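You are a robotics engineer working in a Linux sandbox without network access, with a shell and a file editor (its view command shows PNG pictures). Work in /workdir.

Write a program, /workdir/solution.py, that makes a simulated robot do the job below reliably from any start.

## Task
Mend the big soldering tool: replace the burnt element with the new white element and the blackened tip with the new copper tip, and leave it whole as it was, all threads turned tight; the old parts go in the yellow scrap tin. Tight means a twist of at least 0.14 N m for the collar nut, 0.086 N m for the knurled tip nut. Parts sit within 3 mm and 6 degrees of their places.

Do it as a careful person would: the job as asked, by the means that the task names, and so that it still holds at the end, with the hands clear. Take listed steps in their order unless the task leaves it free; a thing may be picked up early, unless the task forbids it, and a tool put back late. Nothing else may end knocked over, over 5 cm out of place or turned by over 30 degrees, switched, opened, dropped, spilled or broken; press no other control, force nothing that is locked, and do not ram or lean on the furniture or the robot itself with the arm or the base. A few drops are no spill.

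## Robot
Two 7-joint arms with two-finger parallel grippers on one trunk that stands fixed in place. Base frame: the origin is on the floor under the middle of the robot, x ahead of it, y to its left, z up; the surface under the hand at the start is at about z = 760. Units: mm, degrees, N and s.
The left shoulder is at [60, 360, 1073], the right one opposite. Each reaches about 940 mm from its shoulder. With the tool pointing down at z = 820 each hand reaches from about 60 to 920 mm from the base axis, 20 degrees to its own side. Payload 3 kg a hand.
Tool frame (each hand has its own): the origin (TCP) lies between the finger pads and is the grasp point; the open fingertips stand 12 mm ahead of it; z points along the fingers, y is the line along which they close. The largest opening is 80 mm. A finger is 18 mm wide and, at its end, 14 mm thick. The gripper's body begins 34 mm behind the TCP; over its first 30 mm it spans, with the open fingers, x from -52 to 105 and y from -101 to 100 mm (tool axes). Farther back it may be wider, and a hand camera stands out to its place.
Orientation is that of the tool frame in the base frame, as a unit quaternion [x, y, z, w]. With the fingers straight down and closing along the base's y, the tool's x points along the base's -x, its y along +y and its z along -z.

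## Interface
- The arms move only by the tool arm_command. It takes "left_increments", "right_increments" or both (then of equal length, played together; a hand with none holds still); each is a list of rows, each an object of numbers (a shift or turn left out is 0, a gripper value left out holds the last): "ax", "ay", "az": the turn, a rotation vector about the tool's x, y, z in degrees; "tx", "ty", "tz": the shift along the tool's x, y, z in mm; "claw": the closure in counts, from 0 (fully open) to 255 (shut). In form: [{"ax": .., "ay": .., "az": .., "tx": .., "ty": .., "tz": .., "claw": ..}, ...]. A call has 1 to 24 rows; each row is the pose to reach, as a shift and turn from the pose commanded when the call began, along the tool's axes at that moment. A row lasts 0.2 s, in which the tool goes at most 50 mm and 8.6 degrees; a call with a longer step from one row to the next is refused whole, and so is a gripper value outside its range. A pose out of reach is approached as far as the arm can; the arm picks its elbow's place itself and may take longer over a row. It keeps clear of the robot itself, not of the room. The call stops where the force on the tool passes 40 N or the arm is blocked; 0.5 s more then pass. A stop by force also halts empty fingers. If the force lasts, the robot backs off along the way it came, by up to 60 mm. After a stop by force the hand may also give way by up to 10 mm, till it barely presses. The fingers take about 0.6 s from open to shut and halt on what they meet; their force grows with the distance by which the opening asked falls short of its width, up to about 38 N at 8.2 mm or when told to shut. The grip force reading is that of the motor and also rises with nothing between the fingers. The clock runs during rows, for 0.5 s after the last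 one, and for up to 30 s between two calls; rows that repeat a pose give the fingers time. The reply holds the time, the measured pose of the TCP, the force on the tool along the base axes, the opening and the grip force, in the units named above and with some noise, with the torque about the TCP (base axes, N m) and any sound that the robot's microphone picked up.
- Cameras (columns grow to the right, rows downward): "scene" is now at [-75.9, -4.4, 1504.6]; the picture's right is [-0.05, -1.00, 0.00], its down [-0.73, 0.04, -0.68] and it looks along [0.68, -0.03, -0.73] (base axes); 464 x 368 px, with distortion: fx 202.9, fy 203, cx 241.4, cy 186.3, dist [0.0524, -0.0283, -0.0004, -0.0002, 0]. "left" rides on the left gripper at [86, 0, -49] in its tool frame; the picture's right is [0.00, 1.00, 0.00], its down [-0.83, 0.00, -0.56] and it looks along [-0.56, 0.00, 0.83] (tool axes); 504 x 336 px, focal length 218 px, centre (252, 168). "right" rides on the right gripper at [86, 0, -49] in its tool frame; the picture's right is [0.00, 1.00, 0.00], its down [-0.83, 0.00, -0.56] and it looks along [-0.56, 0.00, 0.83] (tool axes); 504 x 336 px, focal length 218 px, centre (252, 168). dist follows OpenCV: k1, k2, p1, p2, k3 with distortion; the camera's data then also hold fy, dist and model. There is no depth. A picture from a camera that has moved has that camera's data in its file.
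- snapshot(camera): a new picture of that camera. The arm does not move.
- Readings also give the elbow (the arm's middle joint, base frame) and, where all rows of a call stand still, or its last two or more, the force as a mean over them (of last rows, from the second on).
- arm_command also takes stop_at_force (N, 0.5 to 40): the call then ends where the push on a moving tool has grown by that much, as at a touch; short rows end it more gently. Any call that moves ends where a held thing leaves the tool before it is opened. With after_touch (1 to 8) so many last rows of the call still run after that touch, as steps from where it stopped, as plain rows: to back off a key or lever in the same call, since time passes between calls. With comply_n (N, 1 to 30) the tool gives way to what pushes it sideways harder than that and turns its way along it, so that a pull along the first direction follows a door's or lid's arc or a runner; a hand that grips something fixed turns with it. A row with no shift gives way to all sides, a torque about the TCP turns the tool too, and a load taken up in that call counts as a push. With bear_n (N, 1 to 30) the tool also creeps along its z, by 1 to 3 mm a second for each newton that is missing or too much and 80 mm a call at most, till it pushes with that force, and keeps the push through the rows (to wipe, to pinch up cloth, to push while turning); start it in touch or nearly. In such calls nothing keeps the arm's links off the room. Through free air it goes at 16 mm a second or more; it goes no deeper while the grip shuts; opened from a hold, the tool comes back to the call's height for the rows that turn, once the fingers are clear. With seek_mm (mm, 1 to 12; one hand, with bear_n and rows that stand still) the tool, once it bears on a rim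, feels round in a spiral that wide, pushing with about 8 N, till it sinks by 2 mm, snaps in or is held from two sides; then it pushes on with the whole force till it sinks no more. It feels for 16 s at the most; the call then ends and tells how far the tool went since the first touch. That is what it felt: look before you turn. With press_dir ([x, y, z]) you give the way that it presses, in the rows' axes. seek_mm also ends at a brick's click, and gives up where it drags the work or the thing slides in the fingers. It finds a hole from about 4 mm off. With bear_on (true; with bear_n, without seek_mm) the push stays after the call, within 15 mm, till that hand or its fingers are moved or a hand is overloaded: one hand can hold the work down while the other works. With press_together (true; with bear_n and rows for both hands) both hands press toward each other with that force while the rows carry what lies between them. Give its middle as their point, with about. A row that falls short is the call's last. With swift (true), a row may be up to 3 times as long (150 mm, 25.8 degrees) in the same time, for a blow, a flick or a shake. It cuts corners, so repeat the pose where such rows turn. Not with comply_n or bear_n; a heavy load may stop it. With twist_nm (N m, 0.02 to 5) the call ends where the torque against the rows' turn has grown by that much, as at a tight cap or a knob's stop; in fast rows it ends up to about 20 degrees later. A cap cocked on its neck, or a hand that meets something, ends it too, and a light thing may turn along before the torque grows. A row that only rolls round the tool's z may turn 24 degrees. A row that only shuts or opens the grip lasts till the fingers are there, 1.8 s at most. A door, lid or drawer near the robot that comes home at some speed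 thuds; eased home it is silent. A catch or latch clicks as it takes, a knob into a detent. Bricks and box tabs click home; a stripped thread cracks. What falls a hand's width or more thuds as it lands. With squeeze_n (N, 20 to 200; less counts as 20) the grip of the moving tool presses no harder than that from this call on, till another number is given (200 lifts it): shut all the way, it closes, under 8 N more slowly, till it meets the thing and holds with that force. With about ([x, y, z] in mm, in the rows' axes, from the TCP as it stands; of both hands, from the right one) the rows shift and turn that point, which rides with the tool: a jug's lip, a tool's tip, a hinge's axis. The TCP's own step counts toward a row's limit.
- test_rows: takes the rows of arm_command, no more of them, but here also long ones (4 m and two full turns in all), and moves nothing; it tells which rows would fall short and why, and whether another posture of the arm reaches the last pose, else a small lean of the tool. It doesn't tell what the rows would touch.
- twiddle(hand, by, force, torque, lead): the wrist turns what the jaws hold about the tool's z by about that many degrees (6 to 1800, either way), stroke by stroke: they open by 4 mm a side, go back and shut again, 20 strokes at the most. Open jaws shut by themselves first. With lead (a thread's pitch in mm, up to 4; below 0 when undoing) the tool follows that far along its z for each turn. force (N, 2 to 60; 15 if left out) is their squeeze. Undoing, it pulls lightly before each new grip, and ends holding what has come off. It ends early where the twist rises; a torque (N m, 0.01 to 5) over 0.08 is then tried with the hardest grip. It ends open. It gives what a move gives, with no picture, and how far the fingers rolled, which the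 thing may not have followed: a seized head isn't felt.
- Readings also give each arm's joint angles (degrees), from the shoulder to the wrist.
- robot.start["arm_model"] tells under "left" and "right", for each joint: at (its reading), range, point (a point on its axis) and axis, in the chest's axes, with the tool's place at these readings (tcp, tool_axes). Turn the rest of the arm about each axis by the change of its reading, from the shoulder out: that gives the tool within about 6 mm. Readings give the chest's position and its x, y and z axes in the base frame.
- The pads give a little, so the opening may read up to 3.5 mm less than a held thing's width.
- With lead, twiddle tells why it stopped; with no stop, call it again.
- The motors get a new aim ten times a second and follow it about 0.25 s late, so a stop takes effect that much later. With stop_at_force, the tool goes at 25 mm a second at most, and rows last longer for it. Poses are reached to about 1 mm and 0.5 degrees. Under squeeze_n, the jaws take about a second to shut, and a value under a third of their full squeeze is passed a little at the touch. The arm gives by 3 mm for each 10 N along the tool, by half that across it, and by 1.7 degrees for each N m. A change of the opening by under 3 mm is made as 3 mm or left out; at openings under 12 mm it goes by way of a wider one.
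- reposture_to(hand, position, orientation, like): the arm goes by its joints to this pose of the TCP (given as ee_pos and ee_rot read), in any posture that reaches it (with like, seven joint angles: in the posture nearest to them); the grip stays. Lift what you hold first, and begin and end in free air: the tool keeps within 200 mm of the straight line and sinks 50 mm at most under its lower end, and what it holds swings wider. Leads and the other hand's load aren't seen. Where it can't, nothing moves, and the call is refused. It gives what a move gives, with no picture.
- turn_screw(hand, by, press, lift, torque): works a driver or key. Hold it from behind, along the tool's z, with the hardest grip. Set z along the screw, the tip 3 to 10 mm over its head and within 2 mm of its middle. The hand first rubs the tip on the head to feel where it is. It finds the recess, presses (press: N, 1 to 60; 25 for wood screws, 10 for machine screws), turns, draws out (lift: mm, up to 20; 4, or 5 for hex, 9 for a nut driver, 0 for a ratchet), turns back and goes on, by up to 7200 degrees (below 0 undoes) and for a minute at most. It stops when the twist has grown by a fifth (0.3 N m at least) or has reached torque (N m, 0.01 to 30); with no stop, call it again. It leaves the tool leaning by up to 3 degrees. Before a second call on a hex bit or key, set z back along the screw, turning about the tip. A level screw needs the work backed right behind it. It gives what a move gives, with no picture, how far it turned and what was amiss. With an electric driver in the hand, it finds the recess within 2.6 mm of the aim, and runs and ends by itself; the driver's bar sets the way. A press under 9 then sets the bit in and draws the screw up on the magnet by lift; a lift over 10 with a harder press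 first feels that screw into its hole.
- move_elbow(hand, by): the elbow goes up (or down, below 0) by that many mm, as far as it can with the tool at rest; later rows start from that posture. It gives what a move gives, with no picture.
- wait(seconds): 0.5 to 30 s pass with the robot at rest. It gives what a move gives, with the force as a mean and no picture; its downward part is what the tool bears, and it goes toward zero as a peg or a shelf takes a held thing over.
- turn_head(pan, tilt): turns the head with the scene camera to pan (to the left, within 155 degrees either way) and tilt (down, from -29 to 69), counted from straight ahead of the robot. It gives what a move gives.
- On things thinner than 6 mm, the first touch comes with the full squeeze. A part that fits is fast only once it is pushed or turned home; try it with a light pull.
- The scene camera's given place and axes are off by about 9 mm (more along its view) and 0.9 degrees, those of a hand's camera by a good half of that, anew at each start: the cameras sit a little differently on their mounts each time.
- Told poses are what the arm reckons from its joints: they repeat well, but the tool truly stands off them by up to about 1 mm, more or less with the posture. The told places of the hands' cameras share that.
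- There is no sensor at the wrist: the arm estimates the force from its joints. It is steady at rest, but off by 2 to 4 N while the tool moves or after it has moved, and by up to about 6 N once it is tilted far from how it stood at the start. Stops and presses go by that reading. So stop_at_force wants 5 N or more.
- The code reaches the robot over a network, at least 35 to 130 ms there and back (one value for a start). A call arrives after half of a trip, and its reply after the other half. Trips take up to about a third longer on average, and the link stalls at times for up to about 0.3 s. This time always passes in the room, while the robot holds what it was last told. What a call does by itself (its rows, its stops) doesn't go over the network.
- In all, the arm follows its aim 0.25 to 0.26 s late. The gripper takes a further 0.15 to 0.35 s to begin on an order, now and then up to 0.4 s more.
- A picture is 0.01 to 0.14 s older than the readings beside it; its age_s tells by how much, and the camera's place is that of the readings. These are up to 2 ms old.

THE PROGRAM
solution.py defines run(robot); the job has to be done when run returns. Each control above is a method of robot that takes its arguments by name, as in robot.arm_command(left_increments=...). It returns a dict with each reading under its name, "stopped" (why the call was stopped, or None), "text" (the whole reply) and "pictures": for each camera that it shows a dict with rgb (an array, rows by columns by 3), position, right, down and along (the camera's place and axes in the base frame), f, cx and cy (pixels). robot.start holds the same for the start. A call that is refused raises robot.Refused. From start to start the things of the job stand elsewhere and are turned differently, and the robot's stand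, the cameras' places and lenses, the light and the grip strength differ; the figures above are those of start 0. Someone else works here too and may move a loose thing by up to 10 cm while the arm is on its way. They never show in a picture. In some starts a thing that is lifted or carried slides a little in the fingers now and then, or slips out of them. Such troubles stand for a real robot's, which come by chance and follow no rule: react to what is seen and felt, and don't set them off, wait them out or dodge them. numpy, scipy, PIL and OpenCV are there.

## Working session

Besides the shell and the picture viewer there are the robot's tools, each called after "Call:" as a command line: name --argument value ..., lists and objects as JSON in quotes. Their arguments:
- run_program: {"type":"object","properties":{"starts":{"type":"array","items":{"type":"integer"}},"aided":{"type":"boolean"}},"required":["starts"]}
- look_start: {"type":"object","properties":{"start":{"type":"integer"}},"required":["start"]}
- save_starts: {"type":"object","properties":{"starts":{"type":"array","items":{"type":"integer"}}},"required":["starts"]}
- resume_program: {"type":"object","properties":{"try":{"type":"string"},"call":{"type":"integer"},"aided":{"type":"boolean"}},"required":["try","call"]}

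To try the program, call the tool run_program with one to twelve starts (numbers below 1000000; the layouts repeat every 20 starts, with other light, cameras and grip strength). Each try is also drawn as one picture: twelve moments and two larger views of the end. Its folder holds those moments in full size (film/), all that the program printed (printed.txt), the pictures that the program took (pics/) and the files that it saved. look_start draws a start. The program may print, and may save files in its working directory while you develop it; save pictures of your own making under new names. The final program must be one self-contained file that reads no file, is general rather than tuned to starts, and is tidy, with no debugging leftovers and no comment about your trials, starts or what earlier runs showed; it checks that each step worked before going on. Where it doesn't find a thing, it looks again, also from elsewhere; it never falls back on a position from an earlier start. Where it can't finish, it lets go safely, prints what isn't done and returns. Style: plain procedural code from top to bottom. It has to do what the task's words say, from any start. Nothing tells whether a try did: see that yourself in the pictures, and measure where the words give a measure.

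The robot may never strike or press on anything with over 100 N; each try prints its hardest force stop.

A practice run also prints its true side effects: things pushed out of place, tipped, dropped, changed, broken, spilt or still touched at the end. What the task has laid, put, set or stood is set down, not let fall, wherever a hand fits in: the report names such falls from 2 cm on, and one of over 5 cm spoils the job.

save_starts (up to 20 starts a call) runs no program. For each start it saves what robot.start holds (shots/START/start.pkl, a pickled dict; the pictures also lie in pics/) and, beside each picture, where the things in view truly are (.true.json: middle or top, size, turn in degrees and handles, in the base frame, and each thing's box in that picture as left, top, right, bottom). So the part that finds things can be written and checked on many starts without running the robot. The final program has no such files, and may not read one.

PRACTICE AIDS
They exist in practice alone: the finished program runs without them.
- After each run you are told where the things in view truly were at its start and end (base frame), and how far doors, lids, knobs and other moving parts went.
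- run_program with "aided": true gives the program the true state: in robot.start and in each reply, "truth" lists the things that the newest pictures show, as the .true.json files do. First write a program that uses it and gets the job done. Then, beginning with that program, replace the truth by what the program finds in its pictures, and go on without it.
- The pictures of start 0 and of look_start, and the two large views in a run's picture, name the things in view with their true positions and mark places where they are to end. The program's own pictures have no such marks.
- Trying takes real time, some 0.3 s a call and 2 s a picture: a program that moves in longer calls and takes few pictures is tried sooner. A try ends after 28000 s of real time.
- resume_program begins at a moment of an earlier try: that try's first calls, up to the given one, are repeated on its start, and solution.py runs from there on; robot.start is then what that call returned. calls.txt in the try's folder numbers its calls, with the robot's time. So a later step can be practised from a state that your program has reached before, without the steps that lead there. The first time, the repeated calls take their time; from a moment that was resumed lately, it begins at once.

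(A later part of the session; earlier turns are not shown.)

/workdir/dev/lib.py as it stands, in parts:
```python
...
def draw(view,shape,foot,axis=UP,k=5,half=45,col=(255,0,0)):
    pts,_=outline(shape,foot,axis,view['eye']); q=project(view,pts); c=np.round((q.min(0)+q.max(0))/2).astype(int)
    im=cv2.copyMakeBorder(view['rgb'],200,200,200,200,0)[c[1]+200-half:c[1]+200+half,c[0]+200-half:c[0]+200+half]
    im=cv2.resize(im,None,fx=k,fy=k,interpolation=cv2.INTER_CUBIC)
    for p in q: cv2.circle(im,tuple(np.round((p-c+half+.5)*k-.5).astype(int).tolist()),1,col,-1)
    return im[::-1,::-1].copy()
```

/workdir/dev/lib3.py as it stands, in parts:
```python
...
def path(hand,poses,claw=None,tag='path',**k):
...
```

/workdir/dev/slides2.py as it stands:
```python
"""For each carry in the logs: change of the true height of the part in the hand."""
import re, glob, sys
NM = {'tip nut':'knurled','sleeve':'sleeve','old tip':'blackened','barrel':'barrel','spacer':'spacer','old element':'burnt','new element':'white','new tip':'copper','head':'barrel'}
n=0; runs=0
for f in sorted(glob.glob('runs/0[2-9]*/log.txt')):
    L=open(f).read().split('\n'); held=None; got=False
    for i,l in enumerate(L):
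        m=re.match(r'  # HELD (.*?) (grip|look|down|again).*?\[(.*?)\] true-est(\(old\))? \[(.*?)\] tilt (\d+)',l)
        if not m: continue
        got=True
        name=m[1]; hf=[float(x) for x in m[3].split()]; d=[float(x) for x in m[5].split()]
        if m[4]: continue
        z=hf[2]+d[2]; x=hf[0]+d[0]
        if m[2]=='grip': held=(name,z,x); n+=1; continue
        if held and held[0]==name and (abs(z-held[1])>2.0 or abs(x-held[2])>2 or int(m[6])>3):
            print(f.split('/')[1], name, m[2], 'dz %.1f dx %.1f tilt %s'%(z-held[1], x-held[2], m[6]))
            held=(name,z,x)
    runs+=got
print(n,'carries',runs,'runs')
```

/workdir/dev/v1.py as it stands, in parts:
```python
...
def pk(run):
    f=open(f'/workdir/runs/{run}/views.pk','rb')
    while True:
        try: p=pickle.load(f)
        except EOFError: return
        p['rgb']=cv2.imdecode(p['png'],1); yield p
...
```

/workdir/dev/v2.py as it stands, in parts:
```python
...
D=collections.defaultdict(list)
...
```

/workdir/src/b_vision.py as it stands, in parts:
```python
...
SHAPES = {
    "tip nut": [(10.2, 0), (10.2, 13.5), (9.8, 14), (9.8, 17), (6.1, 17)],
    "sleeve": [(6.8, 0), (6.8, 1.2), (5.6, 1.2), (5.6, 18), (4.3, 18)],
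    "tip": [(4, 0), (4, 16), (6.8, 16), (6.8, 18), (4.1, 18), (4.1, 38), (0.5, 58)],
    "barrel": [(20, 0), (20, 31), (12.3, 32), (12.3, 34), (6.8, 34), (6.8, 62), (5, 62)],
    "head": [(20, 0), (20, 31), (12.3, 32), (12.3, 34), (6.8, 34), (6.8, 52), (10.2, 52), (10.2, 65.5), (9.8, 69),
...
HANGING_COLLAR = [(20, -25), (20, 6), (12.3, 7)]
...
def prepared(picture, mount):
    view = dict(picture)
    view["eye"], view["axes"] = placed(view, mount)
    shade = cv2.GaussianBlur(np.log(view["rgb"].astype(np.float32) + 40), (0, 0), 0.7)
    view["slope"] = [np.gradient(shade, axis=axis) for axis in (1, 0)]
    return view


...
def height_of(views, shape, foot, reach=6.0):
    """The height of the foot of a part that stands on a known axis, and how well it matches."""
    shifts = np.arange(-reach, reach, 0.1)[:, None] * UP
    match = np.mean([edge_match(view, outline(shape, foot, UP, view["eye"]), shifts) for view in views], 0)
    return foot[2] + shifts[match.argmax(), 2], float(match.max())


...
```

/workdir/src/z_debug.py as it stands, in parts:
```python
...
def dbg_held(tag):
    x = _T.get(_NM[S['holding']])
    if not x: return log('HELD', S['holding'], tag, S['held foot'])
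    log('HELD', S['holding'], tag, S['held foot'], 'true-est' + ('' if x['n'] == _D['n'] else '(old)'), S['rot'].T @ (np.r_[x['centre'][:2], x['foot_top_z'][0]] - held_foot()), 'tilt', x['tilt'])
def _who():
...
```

Call:
run_program --starts '[100,101,102,103,105,108,111,113]' --aided true

```text
start 100: the program ran to its end; ended at 1358 s after 823 calls; force stops 0; side effects: none; picture: runs/041_start100/film.png
truly, at the start (base frame, mm): steel barrel middle [566.0, -142.0, 907.0], turned -135.0 degrees; vented heat shield middle [566.0, -142.0, 894.0], turned -135.0 degrees; copper tip middle [686.0, -64.0, 790.0], turned 45.0 degrees; tip sleeve middle [566.0, -142.0, 949.0], turned -135.0 degrees; white element middle [658.0, -92.0, 793.0], turned 45.0 degrees; collar nut middle [566.0, -142.0, 867.0], turned -135.0 degrees; knurled tip nut middle [566.0, -142.0, 936.0], turned -135.0 degrees; blackened tip middle [566.0, -142.0, 951.0], turned -135.0 degrees; scrap top [534.0, -53.0, 764.0], turned 58.0 degrees; soldering tool leaflet middle [691.0, -305.0, 888.0], turned -135.0 degrees; dispenser cold tap lever middle [902.0, -89.0, 1021.0], turned to -0.0 degrees (shut 0.0, open 25.0); dispenser hot tap lever middle [980.0, -12.0, 1021.0], turned to -0.0 degrees (shut 0.0, open 25.0)
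truly, at the end (base frame, mm): steel barrel middle [566.0, -142.0, 907.0], turned -103.0 degrees; vented heat shield middle [566.0, -142.0, 894.0], turned -117.0 degrees; copper tip middle [566.0, -142.0, 951.0], turned 59.0 degrees; tip sleeve middle [566.0, -142.0, 949.0], turned -114.0 degrees; white element middle [566.0, -142.0, 883.0], turned -49.0 degrees; collar nut middle [566.0, -142.0, 867.0], turned -57.0 degrees; knurled tip nut middle [566.0, -142.0, 936.0], turned 43.0 degrees; burnt element middle [556.0, -70.0, 770.0], turned 148.0 degrees; blackened tip middle [541.0, -42.0, 769.0], turned -29.0 degrees; scrap top [534.0, -53.0, 764.0], turned 58.0 degrees; yellow scrap tin middle [534.0, -53.0, 771.0], turned 58.0 degrees; dispenser cold tap lever middle [902.0, -89.0, 1021.0], turned to -0.0 degrees (shut 0.0, open 25.0); soldering tool leaflet middle [691.0, -305.0, 888.0], turned -135.0 degrees
truly, parts that move: dispenser cold tap lever turns from 0 (shut) to 25 (open) degrees: -0 at the start, -0 to -0 on the way, -0 at the end; dispenser hot tap lever turns from 0 (shut) to 25 (open) degrees: -0 at the start, -0 to -0 on the way, -0 at the end
The soldering tool is mended, with both nuts tight.

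start 101: the program ran to its end; ended at 1395 s after 829 calls; force stops 0; side effects: none; picture: runs/041_start101/film.png
truly, at the start (base frame, mm): steel barrel middle [495.0, -71.0, 907.0], turned -135.0 degrees; vented heat shield middle [495.0, -71.0, 894.0], turned -135.0 degrees; copper tip middle [615.0, 7.0, 790.0], turned 45.0 degrees; white element middle [587.0, -21.0, 793.0], turned 45.0 degrees; collar nut middle [495.0, -71.0, 867.0], turned -135.0 degrees; scrap top [547.0, 71.0, 764.0], turned -7.0 degrees; soldering tool leaflet middle [620.0, -234.0, 888.0], turned -135.0 degrees; black plant pot middle [905.0, -413.0, 1055.0], turned 50.0 degrees; black plant pot middle [905.0, -413.0, 1006.0], turned 50.0 degrees; black plant pot middle [905.0, -413.0, 996.0], turned 110.0 degrees; black plant pot middle [905.0, -413.0, 986.0], turned 80.0 degrees; black plant pot middle [905.0, -413.0, 976.0], turned 50.0 degrees; black plant pot middle [905.0, -413.0, 966.0], turned 110.0 degrees; black plant pot middle [905.0, -413.0, 956.0], turned 80.0 degrees; black plant pot middle [905.0, -413.0, 946.0], turned 50.0 degrees; black plant pot middle [905.0, -413.0, 936.0], turned 110.0 degrees
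truly, at the end (base frame, mm): steel barrel middle [495.0, -71.0, 907.0], turned -109.0 degrees; vented heat shield middle [495.0, -71.0, 894.0], turned -104.0 degrees; copper tip middle [495.0, -71.0, 951.0], turned 76.0 degrees; tip sleeve middle [495.0, -71.0, 949.0], turned -113.0 degrees; white element middle [495.0, -71.0, 883.0], turned -83.0 degrees; collar nut middle [495.0, -71.0, 867.0], turned 77.0 degrees; knurled tip nut middle [495.0, -71.0, 936.0], turned 52.0 degrees; burnt element middle [545.0, 94.0, 770.0], turned -106.0 degrees; blackened tip middle [534.0, 71.0, 769.0], turned 60.0 degrees; scrap top [547.0, 71.0, 764.0], turned -7.0 degrees; yellow scrap tin middle [547.0, 71.0, 771.0], turned -7.0 degrees; soldering tool leaflet middle [620.0, -234.0, 888.0], turned -135.0 degrees; dispenser cold tap lever middle [832.0, -19.0, 1021.0], turned to -0.0 degrees (shut 0.0, open 25.0)
truly, parts that move: dispenser cold tap lever turns from 0 (shut) to 25 (open) degrees: -0 at the start, -0 to -0 on the way, -0 at the end; dispenser hot tap lever turns from 0 (shut) to 25 (open) degrees: -0 at the start, -0 to -0 on the way, -0 at the end
The soldering tool is mended, with both nuts tight.

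start 102: the program ran to its end; ended at 1480 s after 911 calls; force stops 0; side effects: none; picture: runs/041_start102/film.png
truly, at the start (base frame, mm): steel barrel middle [450.0, -50.0, 907.0], turned -90.0 degrees; vented heat shield middle [450.0, -50.0, 894.0], turned -90.0 degrees; copper tip middle [480.0, 90.0, 790.0], turned 90.0 degrees; tip sleeve middle [450.0, -50.0, 949.0], turned -90.0 degrees; white element middle [480.0, 50.0, 793.0], turned 90.0 degrees; collar nut middle [450.0, -50.0, 867.0], turned -90.0 degrees; knurled tip nut middle [450.0, -50.0, 936.0], turned -90.0 degrees; blackened tip middle [450.0, -50.0, 951.0], turned -90.0 degrees; scrap top [409.0, 143.0, 764.0], turned -96.0 degrees; dispenser cold tap lever middle [651.0, 225.0, 1021.0], turned to -0.0 degrees (shut 0.0, open 25.0); dispenser hot tap lever middle [651.0, 335.0, 1021.0], turned to -0.0 degrees (shut 0.0, open 25.0); white water dispenser middle [768.0, 280.0, 1056.0], turned 90.0 degrees; soldering tool leaflet middle [654.0, -77.0, 888.0], turned -90.0 degrees; yellow scrap tin middle [409.0, 143.0, 771.0], turned -96.0 degrees
truly, at the end (base frame, mm): steel barrel middle [450.0, -50.0, 907.0], turned -64.0 degrees; vented heat shield middle [450.0, -50.0, 894.0], turned -30.0 degrees; copper tip middle [451.0, -50.0, 951.0], turned 106.0 degrees; tip sleeve middle [451.0, -50.0, 949.0], turned -59.0 degrees; white element middle [450.0, -50.0, 883.0], turned -15.0 degrees; collar nut middle [450.0, -50.0, 867.0], turned 0.0 degrees; knurled tip nut middle [450.0, -50.0, 936.0], turned 91.0 degrees; burnt element middle [382.0, 151.0, 770.0], turned -180.0 degrees; blackened tip middle [412.0, 160.0, 769.0], turned 13.0 degrees;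 scrap top [409.0, 143.0, 764.0], turned -96.0 degrees; dispenser hot tap lever middle [651.0, 335.0, 1021.0], turned to -0.0 degrees (shut 0.0, open 25.0); dispenser cold tap lever middle [651.0, 225.0, 1021.0], turned to -0.0 degrees (shut 0.0, open 25.0); soldering tool leaflet middle [654.0, -77.0, 888.0], turned -90.0 degrees; yellow scrap tin middle [409.0, 143.0, 771.0], turned -96.0 degrees; white water dispenser middle [768.0, 280.0, 1056.0], turned 90.0 degrees
truly, parts that move: dispenser cold tap lever turns from 0 (shut) to 25 (open) degrees: -0 at the start, -0 to -0 on the way, -0 at the end; dispenser hot tap lever turns from 0 (shut) to 25 (open) degrees: -0 at the start, -0 to -0 on the way, -0 at the end
The soldering tool is mended, with both nuts tight.

start 103: the program ran to its end; ended at 1345 s after 849 calls; force stops 0; side effects: none; picture: runs/041_start103/film.png
truly, at the start (base frame, mm): steel barrel middle [636.0, -141.0, 907.0], turned -135.0 degrees; vented heat shield middle [636.0, -141.0, 894.0], turned -135.0 degrees; copper tip middle [757.0, -64.0, 790.0], turned 45.0 degrees; tip sleeve middle [636.0, -141.0, 949.0], turned -135.0 degrees; white element middle [728.0, -92.0, 793.0], turned 45.0 degrees; collar nut middle [636.0, -141.0, 867.0], turned -135.0 degrees; knurled tip nut middle [636.0, -141.0, 936.0], turned -135.0 degrees; blackened tip middle [636.0, -141.0, 951.0], turned -135.0 degrees; scrap top [701.0, 20.0, 764.0], turned -135.0 degrees; soldering tool leaflet middle [761.0, -305.0, 888.0], turned -135.0 degrees; yellow scrap tin middle [701.0, 20.0, 771.0], turned -135.0 degrees
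truly, at the end (base frame, mm): steel barrel middle [637.0, -142.0, 907.0], turned -106.0 degrees; vented heat shield middle [637.0, -141.0, 894.0], turned -95.0 degrees; copper tip middle [637.0, -141.0, 951.0], turned 61.0 degrees; tip sleeve middle [637.0, -142.0, 949.0], turned -108.0 degrees; white element middle [636.0, -141.0, 883.0], turned -38.0 degrees; collar nut middle [636.0, -141.0, 867.0], turned 2.0 degrees; knurled tip nut middle [637.0, -142.0, 936.0], turned 41.0 degrees; burnt element middle [726.0, 16.0, 770.0], turned 148.0 degrees; blackened tip middle [713.0, 35.0, 769.0], turned -35.0 degrees; scrap top [702.0, 20.0, 764.0], turned -135.0 degrees; dispenser cold tap lever middle [973.0, -89.0, 1021.0], turned to -0.0 degrees (shut 0.0, open 25.0); yellow scrap tin middle [702.0, 20.0, 771.0], turned -135.0 degrees; soldering tool leaflet middle [761.0, -305.0, 888.0], turned -135.0 degrees
truly, parts that move: dispenser cold tap lever turns from 0 (shut) to 25 (open) degrees: -0 at the start, -0 to -0 on the way, -0 at the end; dispenser hot tap lever turns from 0 (shut) to 25 (open) degrees: -0 at the start, -0 to -0 on the way, -0 at the end
The soldering tool is mended, with both nuts tight.

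start 105: the program ran to its end; ended at 1396 s after 825 calls; force stops 0; side effects: none; picture: runs/041_start105/film.png
truly, at the start (base frame, mm): steel barrel middle [530.0, -35.0, 907.0], turned -135.0 degrees; vented heat shield middle [530.0, -35.0, 894.0], turned -135.0 degrees; copper tip middle [651.0, 42.0, 790.0], turned 45.0 degrees; tip sleeve middle [530.0, -35.0, 949.0], turned -135.0 degrees; white element middle [622.0, 14.0, 793.0], turned 45.0 degrees; collar nut middle [530.0, -35.0, 867.0], turned -135.0 degrees; knurled tip nut middle [530.0, -35.0, 936.0], turned -135.0 degrees; blackened tip middle [530.0, -35.0, 951.0], turned -135.0 degrees; scrap top [523.0, 73.0, 764.0], turned -174.0 degrees; soldering tool leaflet middle [655.0, -199.0, 888.0], turned -135.0 degrees; dispenser cold tap lever middle [867.0, 17.0, 1021.0], turned to -0.0 degrees (shut 0.0, open 25.0); dispenser hot tap lever middle [945.0, 95.0, 1021.0], turned to -0.0 degrees (shut 0.0, open 25.0); black plant pot middle [940.0, -378.0, 1015.0], turned 80.0 degrees; black plant pot middle [940.0, -378.0, 1006.0], turned 50.0 degrees; yellow scrap tin middle [523.0, 73.0, 771.0], turned -174.0 degrees; black plant pot middle [940.0, -378.0, 996.0], turned 110.0 degrees
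truly, at the end (base frame, mm): steel barrel middle [531.0, -35.0, 907.0], turned -100.0 degrees; vented heat shield middle [530.0, -35.0, 894.0], turned -91.0 degrees; copper tip middle [531.0, -35.0, 951.0], turned 59.0 degrees; tip sleeve middle [531.0, -35.0, 949.0], turned -104.0 degrees; white element middle [530.0, -35.0, 883.0], turned -18.0 degrees; collar nut middle [530.0, -35.0, 867.0], turned 42.0 degrees; knurled tip nut middle [531.0, -35.0, 936.0], turned 56.0 degrees; burnt element middle [504.0, 48.0, 770.0], turned 90.0 degrees; blackened tip middle [516.0, 83.0, 769.0], turned 64.0 degrees; scrap top [523.0, 73.0, 764.0], turned -174.0 degrees; yellow scrap tin middle [523.0, 73.0, 771.0], turned -174.0 degrees; soldering tool leaflet middle [655.0, -199.0, 888.0], turned -135.0 degrees; dispenser cold tap lever middle [867.0, 17.0, 1021.0], turned to -0.0 degrees (shut 0.0, open 25.0)
truly, parts that move: dispenser cold tap lever turns from 0 (shut) to 25 (open) degrees: -0 at the start, -0 to -0 on the way, -0 at the end; dispenser hot tap lever turns from 0 (shut) to 25 (open) degrees: -0 at the start, -0 to -0 on the way, -0 at the end
The soldering tool is mended, with both nuts tight.

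start 108: the program ran to its end; ended at 1369 s after 830 calls; force stops 0; side effects: none; picture: runs/041_start108/film.png
truly, at the start (base frame, mm): steel barrel middle [450.0, -150.0, 907.0], turned -90.0 degrees; vented heat shield middle [450.0, -150.0, 894.0], turned -90.0 degrees; copper tip middle [480.0, -10.0, 790.0], turned 90.0 degrees; tip sleeve middle [450.0, -150.0, 949.0], turned -90.0 degrees; white element middle [480.0, -50.0, 793.0], turned 90.0 degrees; collar nut middle [450.0, -150.0, 867.0], turned -90.0 degrees; knurled tip nut middle [450.0, -150.0, 936.0], turned -90.0 degrees; blackened tip middle [450.0, -150.0, 951.0], turned -90.0 degrees; scrap top [421.0, 60.0, 764.0], turned 89.0 degrees; dispenser cold tap lever middle [651.0, 125.0, 1021.0], turned to -0.0 degrees (shut 0.0, open 25.0); dispenser hot tap lever middle [651.0, 235.0, 1021.0], turned to -0.0 degrees (shut 0.0, open 25.0); white water dispenser middle [768.0, 180.0, 1056.0], turned 90.0 degrees; yellow scrap tin middle [421.0, 60.0, 771.0], turned 89.0 degrees; soldering tool leaflet middle [654.0, -177.0, 888.0], turned -90.0 degrees
truly, at the end (base frame, mm): steel barrel middle [450.0, -150.0, 907.0], turned -52.0 degrees; vented heat shield middle [450.0, -150.0, 894.0], turned -41.0 degrees; copper tip middle [450.0, -150.0, 951.0], turned 142.0 degrees; tip sleeve middle [450.0, -150.0, 949.0], turned -50.0 degrees; white element middle [450.0, -150.0, 883.0], turned -9.0 degrees; collar nut middle [450.0, -150.0, 867.0], turned 14.0 degrees; knurled tip nut middle [450.0, -150.0, 936.0], turned 81.0 degrees; burnt element middle [449.0, 57.0, 770.0], turned 175.0 degrees; blackened tip middle [420.0, 76.0, 769.0], turned -4.0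 degrees; scrap top [421.0, 60.0, 764.0], turned 89.0 degrees; dispenser hot tap lever middle [651.0, 235.0, 1021.0], turned to -0.0 degrees (shut 0.0, open 25.0); dispenser cold tap lever middle [651.0, 125.0, 1021.0], turned to -0.0 degrees (shut 0.0, open 25.0); soldering tool leaflet middle [654.0, -177.0, 888.0], turned -90.0 degrees; yellow scrap tin middle [421.0, 60.0, 771.0], turned 89.0 degrees
truly, parts that move: dispenser cold tap lever turns from 0 (shut) to 25 (open) degrees: -0 at the start, -0 to -0 on the way, -0 at the end; dispenser hot tap lever turns from 0 (shut) to 25 (open) degrees: -0 at the start, -0 to -0 on the way, -0 at the end
The soldering tool is mended, with both nuts tight.

start 111: the program ran to its end; ended at 1312 s after 817 calls; force stops 0; side effects: none; picture: runs/041_start111/film.png
truly, at the start (base frame, mm): steel barrel middle [530.0, -177.0, 907.0], turned -135.0 degrees; vented heat shield middle [530.0, -177.0, 894.0], turned -135.0 degrees; copper tip middle [651.0, -99.0, 790.0], turned 45.0 degrees; tip sleeve middle [530.0, -177.0, 949.0], turned -135.0 degrees; white element middle [622.0, -127.0, 793.0], turned 45.0 degrees; collar nut middle [530.0, -177.0, 867.0], turned -135.0 degrees; knurled tip nut middle [530.0, -177.0, 936.0], turned -135.0 degrees; blackened tip middle [530.0, -177.0, 951.0], turned -135.0 degrees; scrap top [572.0, -38.0, 764.0], turned -33.0 degrees; soldering tool leaflet middle [655.0, -340.0, 888.0], turned -135.0 degrees; dispenser cold tap lever middle [867.0, -125.0, 1021.0], turned to -0.0 degrees (shut 0.0, open 25.0)
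truly, at the end (base frame, mm): steel barrel middle [531.0, -177.0, 907.0], turned -113.0 degrees; vented heat shield middle [530.0, -177.0, 894.0], turned -116.0 degrees; copper tip middle [531.0, -177.0, 951.0], turned 57.0 degrees; tip sleeve middle [530.0, -177.0, 949.0], turned -113.0 degrees; white element middle [530.0, -177.0, 883.0], turned 51.0 degrees; collar nut middle [530.0, -177.0, 867.0], turned -174.0 degrees; knurled tip nut middle [531.0, -177.0, 936.0], turned 36.0 degrees; burnt element middle [544.0, -49.0, 770.0], turned -113.0 degrees; blackened tip middle [565.0, -22.0, 769.0], turned 37.0 degrees; scrap top [572.0, -38.0, 764.0], turned -33.0 degrees; yellow scrap tin middle [572.0, -38.0, 771.0], turned -33.0 degrees; dispenser cold tap lever middle [867.0, -125.0, 1021.0], turned to -0.0 degrees (shut 0.0, open 25.0); soldering tool leaflet middle [655.0, -340.0, 888.0], turned -135.0 degrees
truly, parts that move: dispenser cold tap lever turns from 0 (shut) to 25 (open) degrees: -0 at the start, -0 to -0 on the way, -0 at the end; dispenser hot tap lever turns from 0 (shut) to 25 (open) degrees: -0 at the start, -0 to -0 on the way, -0 at the end
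The soldering tool is mended, with both nuts tight.

start 113: the program ran to its end; ended at 1336 s after 843 calls; force stops 0; side effects: none; picture: runs/041_start113/film.png
truly, at the start (base frame, mm): steel barrel middle [566.0, -71.0, 907.0], turned -135.0 degrees; vented heat shield middle [566.0, -71.0, 894.0], turned -135.0 degrees; copper tip middle [686.0, 7.0, 790.0], turned 45.0 degrees; tip sleeve middle [566.0, -71.0, 949.0], turned -135.0 degrees; white element middle [658.0, -21.0, 793.0], turned 45.0 degrees; collar nut middle [566.0, -71.0, 867.0], turned -135.0 degrees; knurled tip nut middle [566.0, -71.0, 936.0], turned -135.0 degrees; blackened tip middle [566.0, -71.0, 951.0], turned -135.0 degrees; scrap top [631.0, 91.0, 764.0], turned -135.0 degrees; soldering tool leaflet middle [691.0, -234.0, 888.0], turned -135.0 degrees; yellow scrap tin middle [631.0, 91.0, 771.0], turned -135.0 degrees; dispenser cold tap lever middle [902.0, -18.0, 1021.0], turned to -0.0 degrees (shut 0.0, open 25.0); black plant pot middle [976.0, -413.0, 1055.0], turned 50.0 degrees; black plant pot middle [976.0, -413.0, 1045.0], turned 80.0 degrees; black plant pot middle [976.0, -413.0, 1035.0], turned 50.0 degrees; black plant pot middle [976.0, -413.0, 1025.0], turned 110.0 degrees
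truly, at the end (base frame, mm): steel barrel middle [565.0, -71.0, 907.0], turned -99.0 degrees; vented heat shield middle [566.0, -71.0, 894.0], turned -77.0 degrees; copper tip middle [565.0, -70.0, 951.0], turned 65.0 degrees; tip sleeve middle [565.0, -70.0, 949.0], turned -97.0 degrees; white element middle [566.0, -71.0, 883.0], turned -68.0 degrees; collar nut middle [566.0, -71.0, 867.0], turned -3.0 degrees; knurled tip nut middle [565.0, -71.0, 936.0], turned 50.0 degrees; burnt element middle [623.0, 121.0, 770.0], turned 150.0 degrees; blackened tip middle [645.0, 99.0, 769.0], turned -61.0 degrees; scrap top [631.0, 91.0, 764.0], turned -135.0 degrees; soldering tool leaflet middle [691.0, -234.0, 888.0], turned -135.0 degrees; yellow scrap tin middle [631.0, 91.0, 771.0], turned -135.0 degrees; dispenser cold tap lever middle [902.0, -18.0, 1021.0], turned to -0.0 degrees (shut 0.0, open 25.0)
truly, parts that move: dispenser cold tap lever turns from 0 (shut) to 25 (open) degrees: -0 at the start, -0 to -0 on the way, -0 at the end; dispenser hot tap lever turns from 0 (shut) to 25 (open) degrees: -0 at the start, -0 to -0 on the way, -0 at the end
The soldering tool is mended, with both nuts tight.
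```

```bash
cd /workdir; for r in runs/041_*; do echo "== $r"; grep -E "HELD spacer|HOLD spacer|CAUGHT|MISSED|STUCK|DROPPED|SEARCH|BUILT spacer|leant|SPACER" $r/log.txt | sed 's/  # //; s/true-est//' | cut -c1-90 | tr '\n' ';' | cut -c1-900; echo; done
```

```text
== runs/041_start100
SPACER 0.29;HELD spacer grip [-11.2  -0.   15.9]  [-0.8  0.4  1.4] tilt 0;HOLD spacer -1.5 0.38;HELD spacer look [-11.2  -0.   15.9]  [-0.9 -0.3  1.4] tilt 0;HELD spacer down 0.0 [-11.2  -0.   15.9]  [-0.8  0.1  1.4] tilt 0;CAUGHT new element 8.4;CAUGHT new element 8.4;HELD spacer grip [-12.1   0.   15.6]  [-0.2 -0.2  1.9] tilt 0;HOLD spacer 0.2 0.32;HELD spacer look [-12.1   0.   15.6]  [-0.6  0.1  1.7] tilt 0;HELD spacer down 0.3 [-12.1   0.   15.6]  [-1.   0.6  1.6] tilt 0;BUILT spacer 0 0.24 true [-0.1  1.5 -1.6] yaw -121 tilt 0;SPACER 0.29;

== runs/041_start101
SPACER 0.29;HELD spacer grip [-11.4   0.   16.3]  [-0.9 -0.1  0.1] tilt 0;HOLD spacer 0.6 0.29;HELD spacer look [-11.4   0.   16.3]  [-0.4 -0.1 -0.1] tilt 0;HELD spacer down -0.3 [-11.4   0.   16.3]  [-0.5  0.1  0.1] tilt 0;CAUGHT new element 8.8;HELD spacer grip [-11.6   0.   15.3]  [-0.3 -0.4  0.6] tilt 0;HOLD spacer 5.4 0.25;HELD spacer look [-14.8   0.   19.7]  [ 0.2 -0.6 -0. ] tilt 1;HELD spacer down -1.7 [-14.8   0.   19.7]  [ 1.  -0.2 -0.5] tilt 1;BUILT spacer 0 0.27 true [ 0.6  0.6 -0.7] yaw -119 tilt 0;SPACER 0.29;

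== runs/041_start102
SPACER 0.30;HELD spacer grip [-10.6  -0.   15.6]  [-0.   0.1 -0.4] tilt 0;HOLD spacer 8.1 0.27;HELD spacer look [-10.6  -0.   15.6]  [ 0.5 -0.3 -0.3] tilt 0;HELD spacer down -0.0 [-10.6  -0.   15.6]  [ 0.  -0.3 -0.4] tilt 0;HELD spacer grip [-11.4   0.   16.3]  [-0.4  0.2 -0.7] tilt 0;HOLD spacer 0.8 0.28;HELD spacer look [-11.4   0.   16.3]  [-0.   0.5 -0.4] tilt 0;HELD spacer down -0.1 [-11.4   0.   16.3]  [-0.2  0.7 -0.7] tilt 0;BUILT spacer 0 0.23 true [0.1 1.3 0.3] yaw -82 tilt 0;SPACER 0.29;SPACER 0.28;

== runs/041_start103
SPACER 0.25;HELD spacer grip [-11.    0.   15.5]  [-0.8  0.   1. ] tilt 0;HOLD spacer -0.7 0.34;HELD spacer look [-11.    0.   15.5]  [-0.3  0.   1.3] tilt 0;HELD spacer down -0.1 [-11.    0.   15.5]  [0.1 0.  1.5] tilt 0;HELD spacer grip [-12.2   0.   15.7]  [-0.4  0.6  1.3] tilt 0;HOLD spacer -2.4 0.33;HELD spacer look [-12.2   0.   15.7]  [-1.8  0.8  0.9] tilt 0;HELD spacer down 41.8 [-12.2   0.   15.7]  [-2.5  0.6  2. ] tilt 2;CAUGHT spacer 41.8;HELD spacer again 0.8 [-12.2   0.   15.7]  [-2.1  0.5  1.1] tilt 0;BUILT spacer 0 0.23 true [-1.   0.5 -1.3] yaw -119 tilt 0;CAUGHT tip nut 11.7;SPACER 0.27;

== runs/041_start105
SPACER 0.31;HELD spacer grip [-11.5   0.   16. ]  [ 0.3 -0.   1.3] tilt 0;HOLD spacer 2.3 0.34;HELD spacer look [-11.5   0.   16. ]  [0.4 0.4 1.9] tilt 0;HELD spacer down 0.4 [-11.5   0.   16. ]  [-0.1  0.3  1.5] tilt 0;SEARCH spacer [ 388.  -145.5  760.4] 0.51;HELD spacer grip [-11.9  -0.   16.2]  [-1.2 -0.5  0.2] tilt 0;HOLD spacer -2.0 0.35;HELD spacer look [-11.9  -0.   16.2]  [-1.5 -0.5  0.2] tilt 0;HELD spacer down 11.6 [-11.9  -0.   16.2]  [-0.6 -0.3  0.1] tilt 0;CAUGHT spacer 11.6;HELD spacer again -0.2 [-11.9  -0.   16.2]  [-1.1  0.3 -0. ] tilt 0;BUILT spacer 0 0.22 true [-1.1 -0.3 -0.8] yaw 62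 tilt 0;CAUGHT tip nut 11.7;SPACER 0.30;

== runs/041_start108
SPACER 0.30;HELD spacer grip [-11.8  -0.   15.7]  [-0.8  0.3 -0. ] tilt 0;HOLD spacer 1.7 0.30;HELD spacer look [-11.8  -0.   15.7]  [-1.  -0.1  0. ] tilt 0;HELD spacer down -0.2 [-11.8  -0.   15.7]  [-1.1  0.2 -0.4] tilt 0;HELD spacer grip [-11.7   0.   15.4]  [-0.7 -0.2  0.1] tilt 0;HOLD spacer 1.2 0.27;HELD spacer look [-11.7   0.   15.4]  [-0.7 -0.3  0.5] tilt 0;HELD spacer down 0.2 [-11.7   0.   15.4]  [-0.5 -0.6  0.4] tilt 0;BUILT spacer 0 0.22 true [ 0.3 -0.2 -0.5] yaw -82 tilt 0;CAUGHT tip nut 11.5;SPACER 0.27;

== runs/041_start111
SPACER 0.27;HELD spacer grip [-12.3  -0.   15.6]  [-0.1 -0.4  1.1] tilt 0;HOLD spacer -1.1 0.23;HELD spacer look [-12.3  -0.   15.6]  [-0.1 -0.2  0.9] tilt 0;HELD spacer down -0.2 [-12.3  -0.   15.6]  [-0.3 -0.6  0.8] tilt 0;HELD spacer grip [-11.5   0.   15.6]  [0.2 0.5 1.3] tilt 0;HOLD spacer 10.7 0.16;HELD spacer look [-11.5   0.   15.6]  [ 0.2 -0.1  1.1] tilt 0;HELD spacer down -0.3 [-11.5   0.   15.6]  [ 0.4 -0.2  1.1] tilt 0;BUILT spacer 0 0.22 true [-0.5  0.2 -1. ] yaw -128 tilt 0;SPACER 0.27;

== runs/041_start113
SPACER 0.28;HELD spacer grip [-10.9  -0.   16.1]  [-1.   0.7 -0. ] tilt 0;HOLD spacer -0.2 0.18;HELD spacer look [-10.9  -0.   16.1]  [-1.2  0.3 -0.2] tilt 1;HELD spacer down 0.0 [-10.9  -0.   16.1]  [-1.6  0.3 -0.4] tilt 0;CAUGHT new element 6.5;SEARCH spacer [410.3 -80.4 760.3] 0.42;HELD spacer grip [-10.6   0.   16.4]  [-0.5  0.4  0.4] tilt 0;HOLD spacer 3.5 0.16;HELD spacer look [-10.6   0.   16.4]  [-0.6  0.   0.5] tilt 1;HELD spacer down 0.2 [-10.6   0.   16.4]  [-0.5  0.1  0.6] tilt 0;BUILT spacer 0 0.25 true [ 0.1  0.3 -0.6] yaw 101 tilt 0;CAUGHT tip nut 11.5;SPACER 0.27;CAUGHT head 8.5;
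```

```bash
cd /workdir; python3 dev/slides2.py; cat dev/sounds.py | head -20; python3 dev/sounds.py 041 2>&1 | cut -c1-260 | tail -20
```

```text
024_start22 new element look dz -3.0 dx 7.4 tilt 15
024_start22 new element down dz -1.0 dx 0.7 tilt 15
034_start45 sleeve look dz 8.2 dx 0.2 tilt 2
041_start101 spacer look dz 3.8 dx -2.7 tilt 1
041_start103 spacer down dz 0.7 dx -2.1 tilt 2
471 carries 38 runs
import sys,re,glob
for d in sorted(sum([glob.glob('/workdir/runs/%s*'%a) for a in sys.argv[1:]],[])):
    print(d[-11:]); c=''; el={}
    for l in open(d+'/log.txt'):
        if re.match(r'\d',l): c=l
        if 'heard' in l:
            m=re.match(r'(\d+) (\S+) p (\S+).* F (\S+) M (\S+) w (\S+)',c)
            print('   ',l.split(':')[1].strip(),*m.groups(), c.split(' g ')[1].split()[1:], el)
        for m in re.finditer(r'(white|burnt)\S*:(\S+)',l): el[m[1]]=m[2]
    snap 700 press_element<close_up<run 532,-35.1,928.5 0.8,0.5,3.6 -0.04,-0.22,0.14 0.0 ['J', '52,16,-18,122,7,43,40', 'stop_at_force=31'] {'white': '530,-35,850-916/-18/0', 'burnt': '504,48,759-781/90/94'}
41_start108
    pop 35 roll<turn_nut<undo_nut 451.3,-149.7,948.2 -4.9,-3.7,27.5 0.11,0.07,-0.1 19.5 ['J', '27,-7,2,147,0,39,-160', 'bear_n=25'] {'white': '480,-50,760-826/90/0'}
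    snap 36 jaws<turn_nut<undo_nut 452.2,-150,948.4 -0.3,0.2,0.8 0.15,-0.03,-0.1 31.5 ['J', '27,-7,2,147,0,40,-160'] {'white': '480,-50,760-826/90/0'}
    pop 43 jaws<turn_nut<undo_nut 449.7,-151,949.6 -1.2,-0.9,0.1 0.18,-0.16,-0.09 19.5 ['J', '14,-7,14,147,3,40,18'] {'white': '480,-50,760-826/90/0'}
    snap 360 press_element<run 450.8,-150.2,928.5 -0.9,-0.4,2.5 0.28,-0.05,-0.28 0.0 ['J', '45,-4,-17,148,-2,36,-5', 'stop_at_force=31'] {'white': '450,-150,851-917/15/0', 'burnt': '449,57,760-780/175/94'}
    pop 522 feel_in<build_in<transfer 449.4,-151.2,949.7 -1.3,-0.3,0.5 0.21,-0.12,-0.18 20.0 ['J', '53,-8,-26,147,-5,40,-3', 'bear_n=8', 'seek_mm=3', 'press_dir=[-0.0,', '-0.0,', '0.9999999999999999]'] {'white': '450,-150,850-916/15/0', 'burnt': '449,57,760-78
    snap 707 press_element<close_up<run 450.1,-150.2,928.5 -0.4,-0.5,3 0.18,-0.26,-0.11 0.0 ['J', '14,-5,15,148,3,36,-9', 'stop_at_force=31'] {'white': '450,-150,850-916/-9/0', 'burnt': '449,57,760-780/175/94'}
41_start111
    pop 37 jaws<turn_nut<undo_nut 530.3,-178.2,948.8 -1,0.7,-0.2 -0.18,-0.18,-0.07 19.8 ['J', '13,3,8,135,-0,43,21'] {'white': '622,-127,760-826/45/0'}
    snap 311 jaws<take<transfer 530,-177.1,906.7 0.7,1.6,-0.7 0.05,-0.05,0.01 8.4 ['J', '-6,8,27,136,-7,36,37'] {'white': '622,-127,760-826/45/0', 'burnt': '530,-177,850-916/-136/0'}
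    pop 312 take<transfer<run 529.9,-177.8,912.4 -0.7,-0.2,-1.3 -0.04,-0.18,-0.13 8.4 ['J', '-6,8,27,136,-6,37,36', 'stop_at_force=38'] {'white': '622,-127,760-826/45/0', 'burnt': '530,-177,850-916/-136/0'}
    snap 369 press_element<run 531.1,-177,928.6 -0.7,0.8,1.3 -0.25,-0.03,-0.09 0.0 ['J', '38,5,-17,136,3,39,29', 'stop_at_force=31'] {'white': '531,-177,851-917/-30/0', 'burnt': '544,-49,759-781/-113/94'}
    pop 395 lower<feel_in<build_in 530.2,-178.3,900.4 -2.1,-3.1,-1.5 0.31,-0.1,-0.26 28.6 ['J', '25,25,-10,110,19,80,15', 'stop_at_force=6'] {'white': '530,-177,850-916/-30/0', 'burnt': '544,-49,759-781/-113/94'}
    snap 693 press_element<close_up<run 530.9,-177.8,928.6 0.3,0.9,1.5 0.07,-0.17,-0.22 0.0 ['J', '35,5,-14,136,2,39,30', 'stop_at_force=31'] {'white': '530,-177,850-916/51/0', 'burnt': '544,-49,759-781/-113/94'}
41_start113
    pop 36 roll<turn_nut<undo_nut 567.2,-70.7,948.4 0.9,-3.7,25 0.03,0.15,0.03 19.4 ['J', '-5,18,36,119,-14,47,-150', 'bear_n=25'] {'white': '658,-21,760-826/45/0'}
    snap 362 press_element<run 566.3,-70.1,928.5 -3.5,-5.5,29.1 0.3,0.37,-0.15 0.0 ['J', '16,17,15,120,-6,44,44', 'stop_at_force=31'] {'white': '566,-71,851-917/-30/0', 'burnt': '623,121,759-781/150/94'}
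    pop 529 feel_in<build_in<transfer 564,-69.6,950.1 -0.5,-3.2,2.8 0.34,0.07,-0.24 20.4 ['J', '57,16,-28,119,10,48,33', 'bear_n=8', 'seek_mm=3', 'press_dir=[-0.0,', '-0.0,', '1.0]'] {'white': '566,-71,850-916/-30/0', 'burnt': '623,121,759-781/150/94'}
    snap 698 press_element<close_up<run 565.4,-70.4,928.6 0.5,-4,3.6 0.43,0.13,-0.1 0.0 ['J', '48,17,-18,120,8,44,34', 'stop_at_force=31'] {'white': '566,-70,850-916/-68/0', 'burnt': '623,121,759-781/150/94'}
```

```bash
cd /workdir; python3 dev/sounds.py 036 040 041 | awk '/start/{printf "\n%s ", $1; on=0; next} /press_element<run/{on=1} on{printf "| %s %s z%s ", $1, $3, gensub(/.*,/,"",1,$4)}' | cut -c1-330; echo; grep -h "HOLD head\|HELD head grip" runs/04[01]*/log.txt | cut -c1-110 | head -40
```

```text
036_start60 
036_start61 | snap press_element<run z928.1 | pop feel_in<build_in<transfer z882.8 | snap press_element<close_up<run z928.3 
036_start62 | snap press_element<run z928.7 | pop roll<turn_nut<tighten_nut z952.8 | snap jaws<turn_nut<tighten_nut z952.8 | pop roll<turn_nut<tighten_nut z950.2 | snap press_element<close_up<run z928.6 
036_start63 | snap press_element<run z928.1 | pop roll<turn_nut<tighten_nut z948.4 | snap press_element<close_up<run z928.2 
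036_start64 | snap press_element<run z928.2 | pop lower<feel_in<build_in z903.8 | snap press_element<close_up<run z928.3 
036_start67 
036_start71 
036_start73 | snap press_element<run z928.8 | pop lower<feel_in<build_in z905.2 | snap press_element<close_up<run z928.7 | pop lower<feel_in<build_in z954.5 | snap press_element<close_up<run z928.7 
040_start80 | snap press_element<run z928.8 | pop lower<feel_in<build_in z904.4 | snap lower<feel_in<build_in z887 | pop lower<feel_in<build_in z938.1 | snap press_element<close_up<run z928.7 
040_start82 | snap press_element<run z928.5 | pop lower<feel_in<build_in z903.6 | snap press_element<close_up<run z928.6 
040_start85 | snap press_element<run z928.8 | pop roll<turn_nut<tighten_nut z952.8 | snap jaws<turn_nut<tighten_nut z952.8 | pop roll<turn_nut<tighten_nut z952.3 | snap press_element<close_up<run z929.2 
040_start87 
040_start88 | snap press_element<run z928.7 | pop feel_in<build_in<transfer z883.3 | snap feel_in<build_in<transfer z883.3 | pop jaws<release<build_in z952.2 | snap press_element<close_up<run z928.7 
040_start89 | snap press_element<run z928.2 | pop lower<feel_in<build_in z940 | snap feel_in<build_in<transfer z946.1 | pop settle<feel_in<build_in z945.8 | snap press_element<close_up<run z927.9 
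040_start91 | snap press_element<run z929.2 | pop feel_in<build_in<transfer z885.5 | snap feel_in<build_in<transfer z885.5 | pop roll<turn_nut<tighten_nut z953.5 | snap press_element<close_up<run z929.3 | pop lower<feel_in<build_in z980.4 | snap press_element<close_up<run z929.2 
040_start95 | snap press_element<run z928 | pop roll<turn_nut<tighten_nut z951.4 | snap press_element<close_up<run z927.8 
41_start100 | snap press_element<run z928.5 | pop lower<feel_in<build_in z939.5 | snap press_element<close_up<run z928.7 
41_start101 | snap press_element<run z928.4 | pop jaws<turn_nut<tighten_nut z952.5 | snap press_element<close_up<run z928.6 
41_start102 | snap press_element<run z928.4 | pop lower<feel_in<build_in z937.7 | snap press_element<close_up<run z928.5 | pop lower<feel_in<build_in z953.1 | snap press_element<close_up<run z928.6 
41_start103 | snap press_element<run z928.5 | pop roll<turn_nut<tighten_nut z954.2 | snap press_element<close_up<run z928.8 
41_start105 | snap press_element<run z928.3 | pop lower<feel_in<build_in z900.3 | snap press_element<close_up<run z928.5 
41_start108 | snap press_element<run z928.5 | pop feel_in<build_in<transfer z949.7 | snap press_element<close_up<run z928.5 
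41_start111 | snap press_element<run z928.6 | pop lower<feel_in<build_in z900.4 | snap press_element<close_up<run z928.6 
41_start113 | snap press_element<run z928.5 | pop feel_in<build_in<transfer z950.1 | snap press_element<close_up<run z928.6 

  # HELD head grip [ 0.3 -0.  73.5] true-est [-0.  -0.9 -0.1] tilt 0
  # HOLD head -0.3 0.20
  # HELD head grip [-1.  -0.  72.4] true-est [ 0.5 -0.8 -0.1] tilt 1
  # HOLD head -0.2 0.23
  # HELD head grip [ 0.2  0.  72.6] true-est [-0.6  0.1 -0.2] tilt 1
  # HOLD head -1.5 0.26
  # HELD head grip [ 0.1  0.  73.5] true-est [ 0.1  0.5 -0.2] tilt 2
  # HOLD head -1.1 0.30
  # HELD head grip [ 0.5 -0.  73.6] true-est [ 0.7 -0.3  1.2] tilt 0
  # HOLD head 0.7 0.35
  # HELD head grip [ 0.5  0.  72.7] true-est [0.4 0.  1.2] tilt 1
  # HOLD head 0.2 0.30
  # HELD head grip [ 0.4  0.  73.9] true-est [ 0.6  0.4 -0.1] tilt 0
  # HOLD head 0.4 0.33
  # HOLD head 0.3 0.31
  # HELD head grip [ 0.3  0.  73. ] true-est [-1.3  0.3 -0.1] tilt 0
  # HOLD head -0.6 0.31
  # HELD head grip [-0.2 -0.  73. ] true-est [-0.1  0.8 -1.1] tilt 0
  # HOLD head -0.6 0.27
  # HELD head grip [-0.2  0.  73.2] true-est [ 1.1  1.  -1.1] tilt 1
  # HOLD head -0.2 0.32
  # HELD head grip [ 0.1 -0.  72.8] true-est [-0.8  0.2  1.5] tilt 0
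  # HOLD head 0.6 0.32
  # HELD head grip [ 0.1  0.  73.4] true-est [-1.5  0.8  1.5] tilt 0
  # HOLD head 0.1 0.21
  # HELD head grip [-0.3 -0.  72.5] true-est [-0.  -0.7  1.5] tilt 0
  # HOLD head 0.8 0.35
  # HELD head grip [-0.1 -0.  73.8] true-est [-0.8 -1.3  1.5] tilt 0
  # HOLD head 0.9 0.35
  # HELD head grip [ 0.3  0.  73.2] true-est [ 0.2  0.7 -0.3] tilt 1
  # HOLD head 0.4 0.31
  # HELD head grip [-0.1  0.  73.4] true-est [ 0.1  1.  -0.3] tilt 1
  # HOLD head 0.5 0.32
  # HELD head grip [ 0.7  0.  72.8] true-est [1.2 0.5 1.6] tilt 0
  # HOLD head 1.2 0.32
  # HELD head grip [ 0.3  0.  73.3] true-est [1.2 0.2 1.6] tilt 1
  # HOLD head 1.0 0.30
  # HELD head grip [-0.2 -0.  73.4] true-est [-0.5 -0.2  0.7] tilt 0
  # HOLD head 0.7 0.25
  # HELD head grip [-0.4  0.  72.9] true-est [-0.2  0.7  0.7] tilt 1
```

```bash
cd /workdir/dev; cat > v7.py <<'E'
from v1 import *
import glob,sys
ims=[]; D=collections.defaultdict(list)
for d in sorted(glob.glob('/workdir/runs/04[01]*')):
    run=os.path.basename(d)
    for p in pk(run):
        s=p['S']
        if 'check_hold' in p['who']:
            v=prepared(p,s['mount']); n=s['holding']
            sh=SHAPES[{'new element':'element','old element':'element','new tip':'tip','old tip':'tip'}.get(n,n)]
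            if n in('barrel','head'): sh=HANGING_COLLAR+sh[3:]
            ft=s['pos']+s['rot']@s['held foot']
            z,m=height_of([v],sh,ft,16); z0,m0=height_of([v],sh,ft,2)
            if n=='spacer' and run[:3]=='040': continue
            D[n].append('%.2f'%m if abs(z-ft[2])<2.5 else '[%.1f %.2f/%.2f]'%(ft[2]-z,m,m0))
            if n=='spacer': ims.append(draw(v,sh,ft,k=3,half=50))
for k,v in D.items(): print(k,*v)
cv2.imwrite('/workdir/pics/v7.png',np.vstack([np.hstack(ims[i:i+4]) for i in (0,4,8,12)])[...,::-1])
E
python3 v7.py
```

```text
tip nut 0.22 0.27 0.34 0.37 0.42 0.43 0.38 0.43 0.43 0.45 0.43 0.47 0.44 0.37 0.40 0.36 0.35 0.36 0.34 0.35 0.30 0.31 0.39 0.39 0.40 0.40 0.40 0.23 0.22 0.32 0.31
sleeve 0.24 0.28 0.30 0.34 0.45 0.43 0.31 0.40 0.38 0.43 0.41 0.46 0.45 0.39 0.41 0.27 0.29 0.25 0.33 0.25 0.27 0.42 0.36 0.44 0.41 0.40 0.39 0.29 0.28 0.36 0.35
barrel 0.23 0.32 0.38 0.40 0.33 0.39 0.38 0.34 0.34 0.38 0.41 0.41 0.40 0.35 0.39 0.27 0.33 0.31 0.36 0.31 0.37 0.37 0.41 0.40 0.40 0.30 0.35 0.24 0.34 0.33 0.33
new element 0.08 [-3.8 0.13/0.08] [-3.1 0.21/0.18] 0.23 [-3.0 0.19/0.13] 0.28 [-3.0 0.24/0.19] [-4.6 0.17/0.14] 0.11 0.09 0.26 0.17 0.21 0.08 0.10
new tip 0.17 [-2.7 0.27/0.25] 0.35 0.36 0.35 0.31 0.36 0.26 0.22 0.29 0.31 0.33 0.31 0.19 0.24
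head 0.20 0.23 0.26 0.30 0.35 0.30 0.33 0.31 0.31 0.27 0.32 0.32 0.21 0.35 0.35 0.31 0.32 0.32 0.30 0.25 0.30 0.27 0.26 0.29 0.30 0.28 0.33 0.28 0.28 0.31 0.27 0.24 0.27 0.31 0.20
spacer 0.38 0.32 0.29 [5.4 0.25/0.12] [8.1 0.27/0.25] 0.28 0.34 0.33 0.34 0.35 0.30 0.27 0.23 [10.7 0.16/0.14] 0.18 [3.5 0.16/0.15]
```

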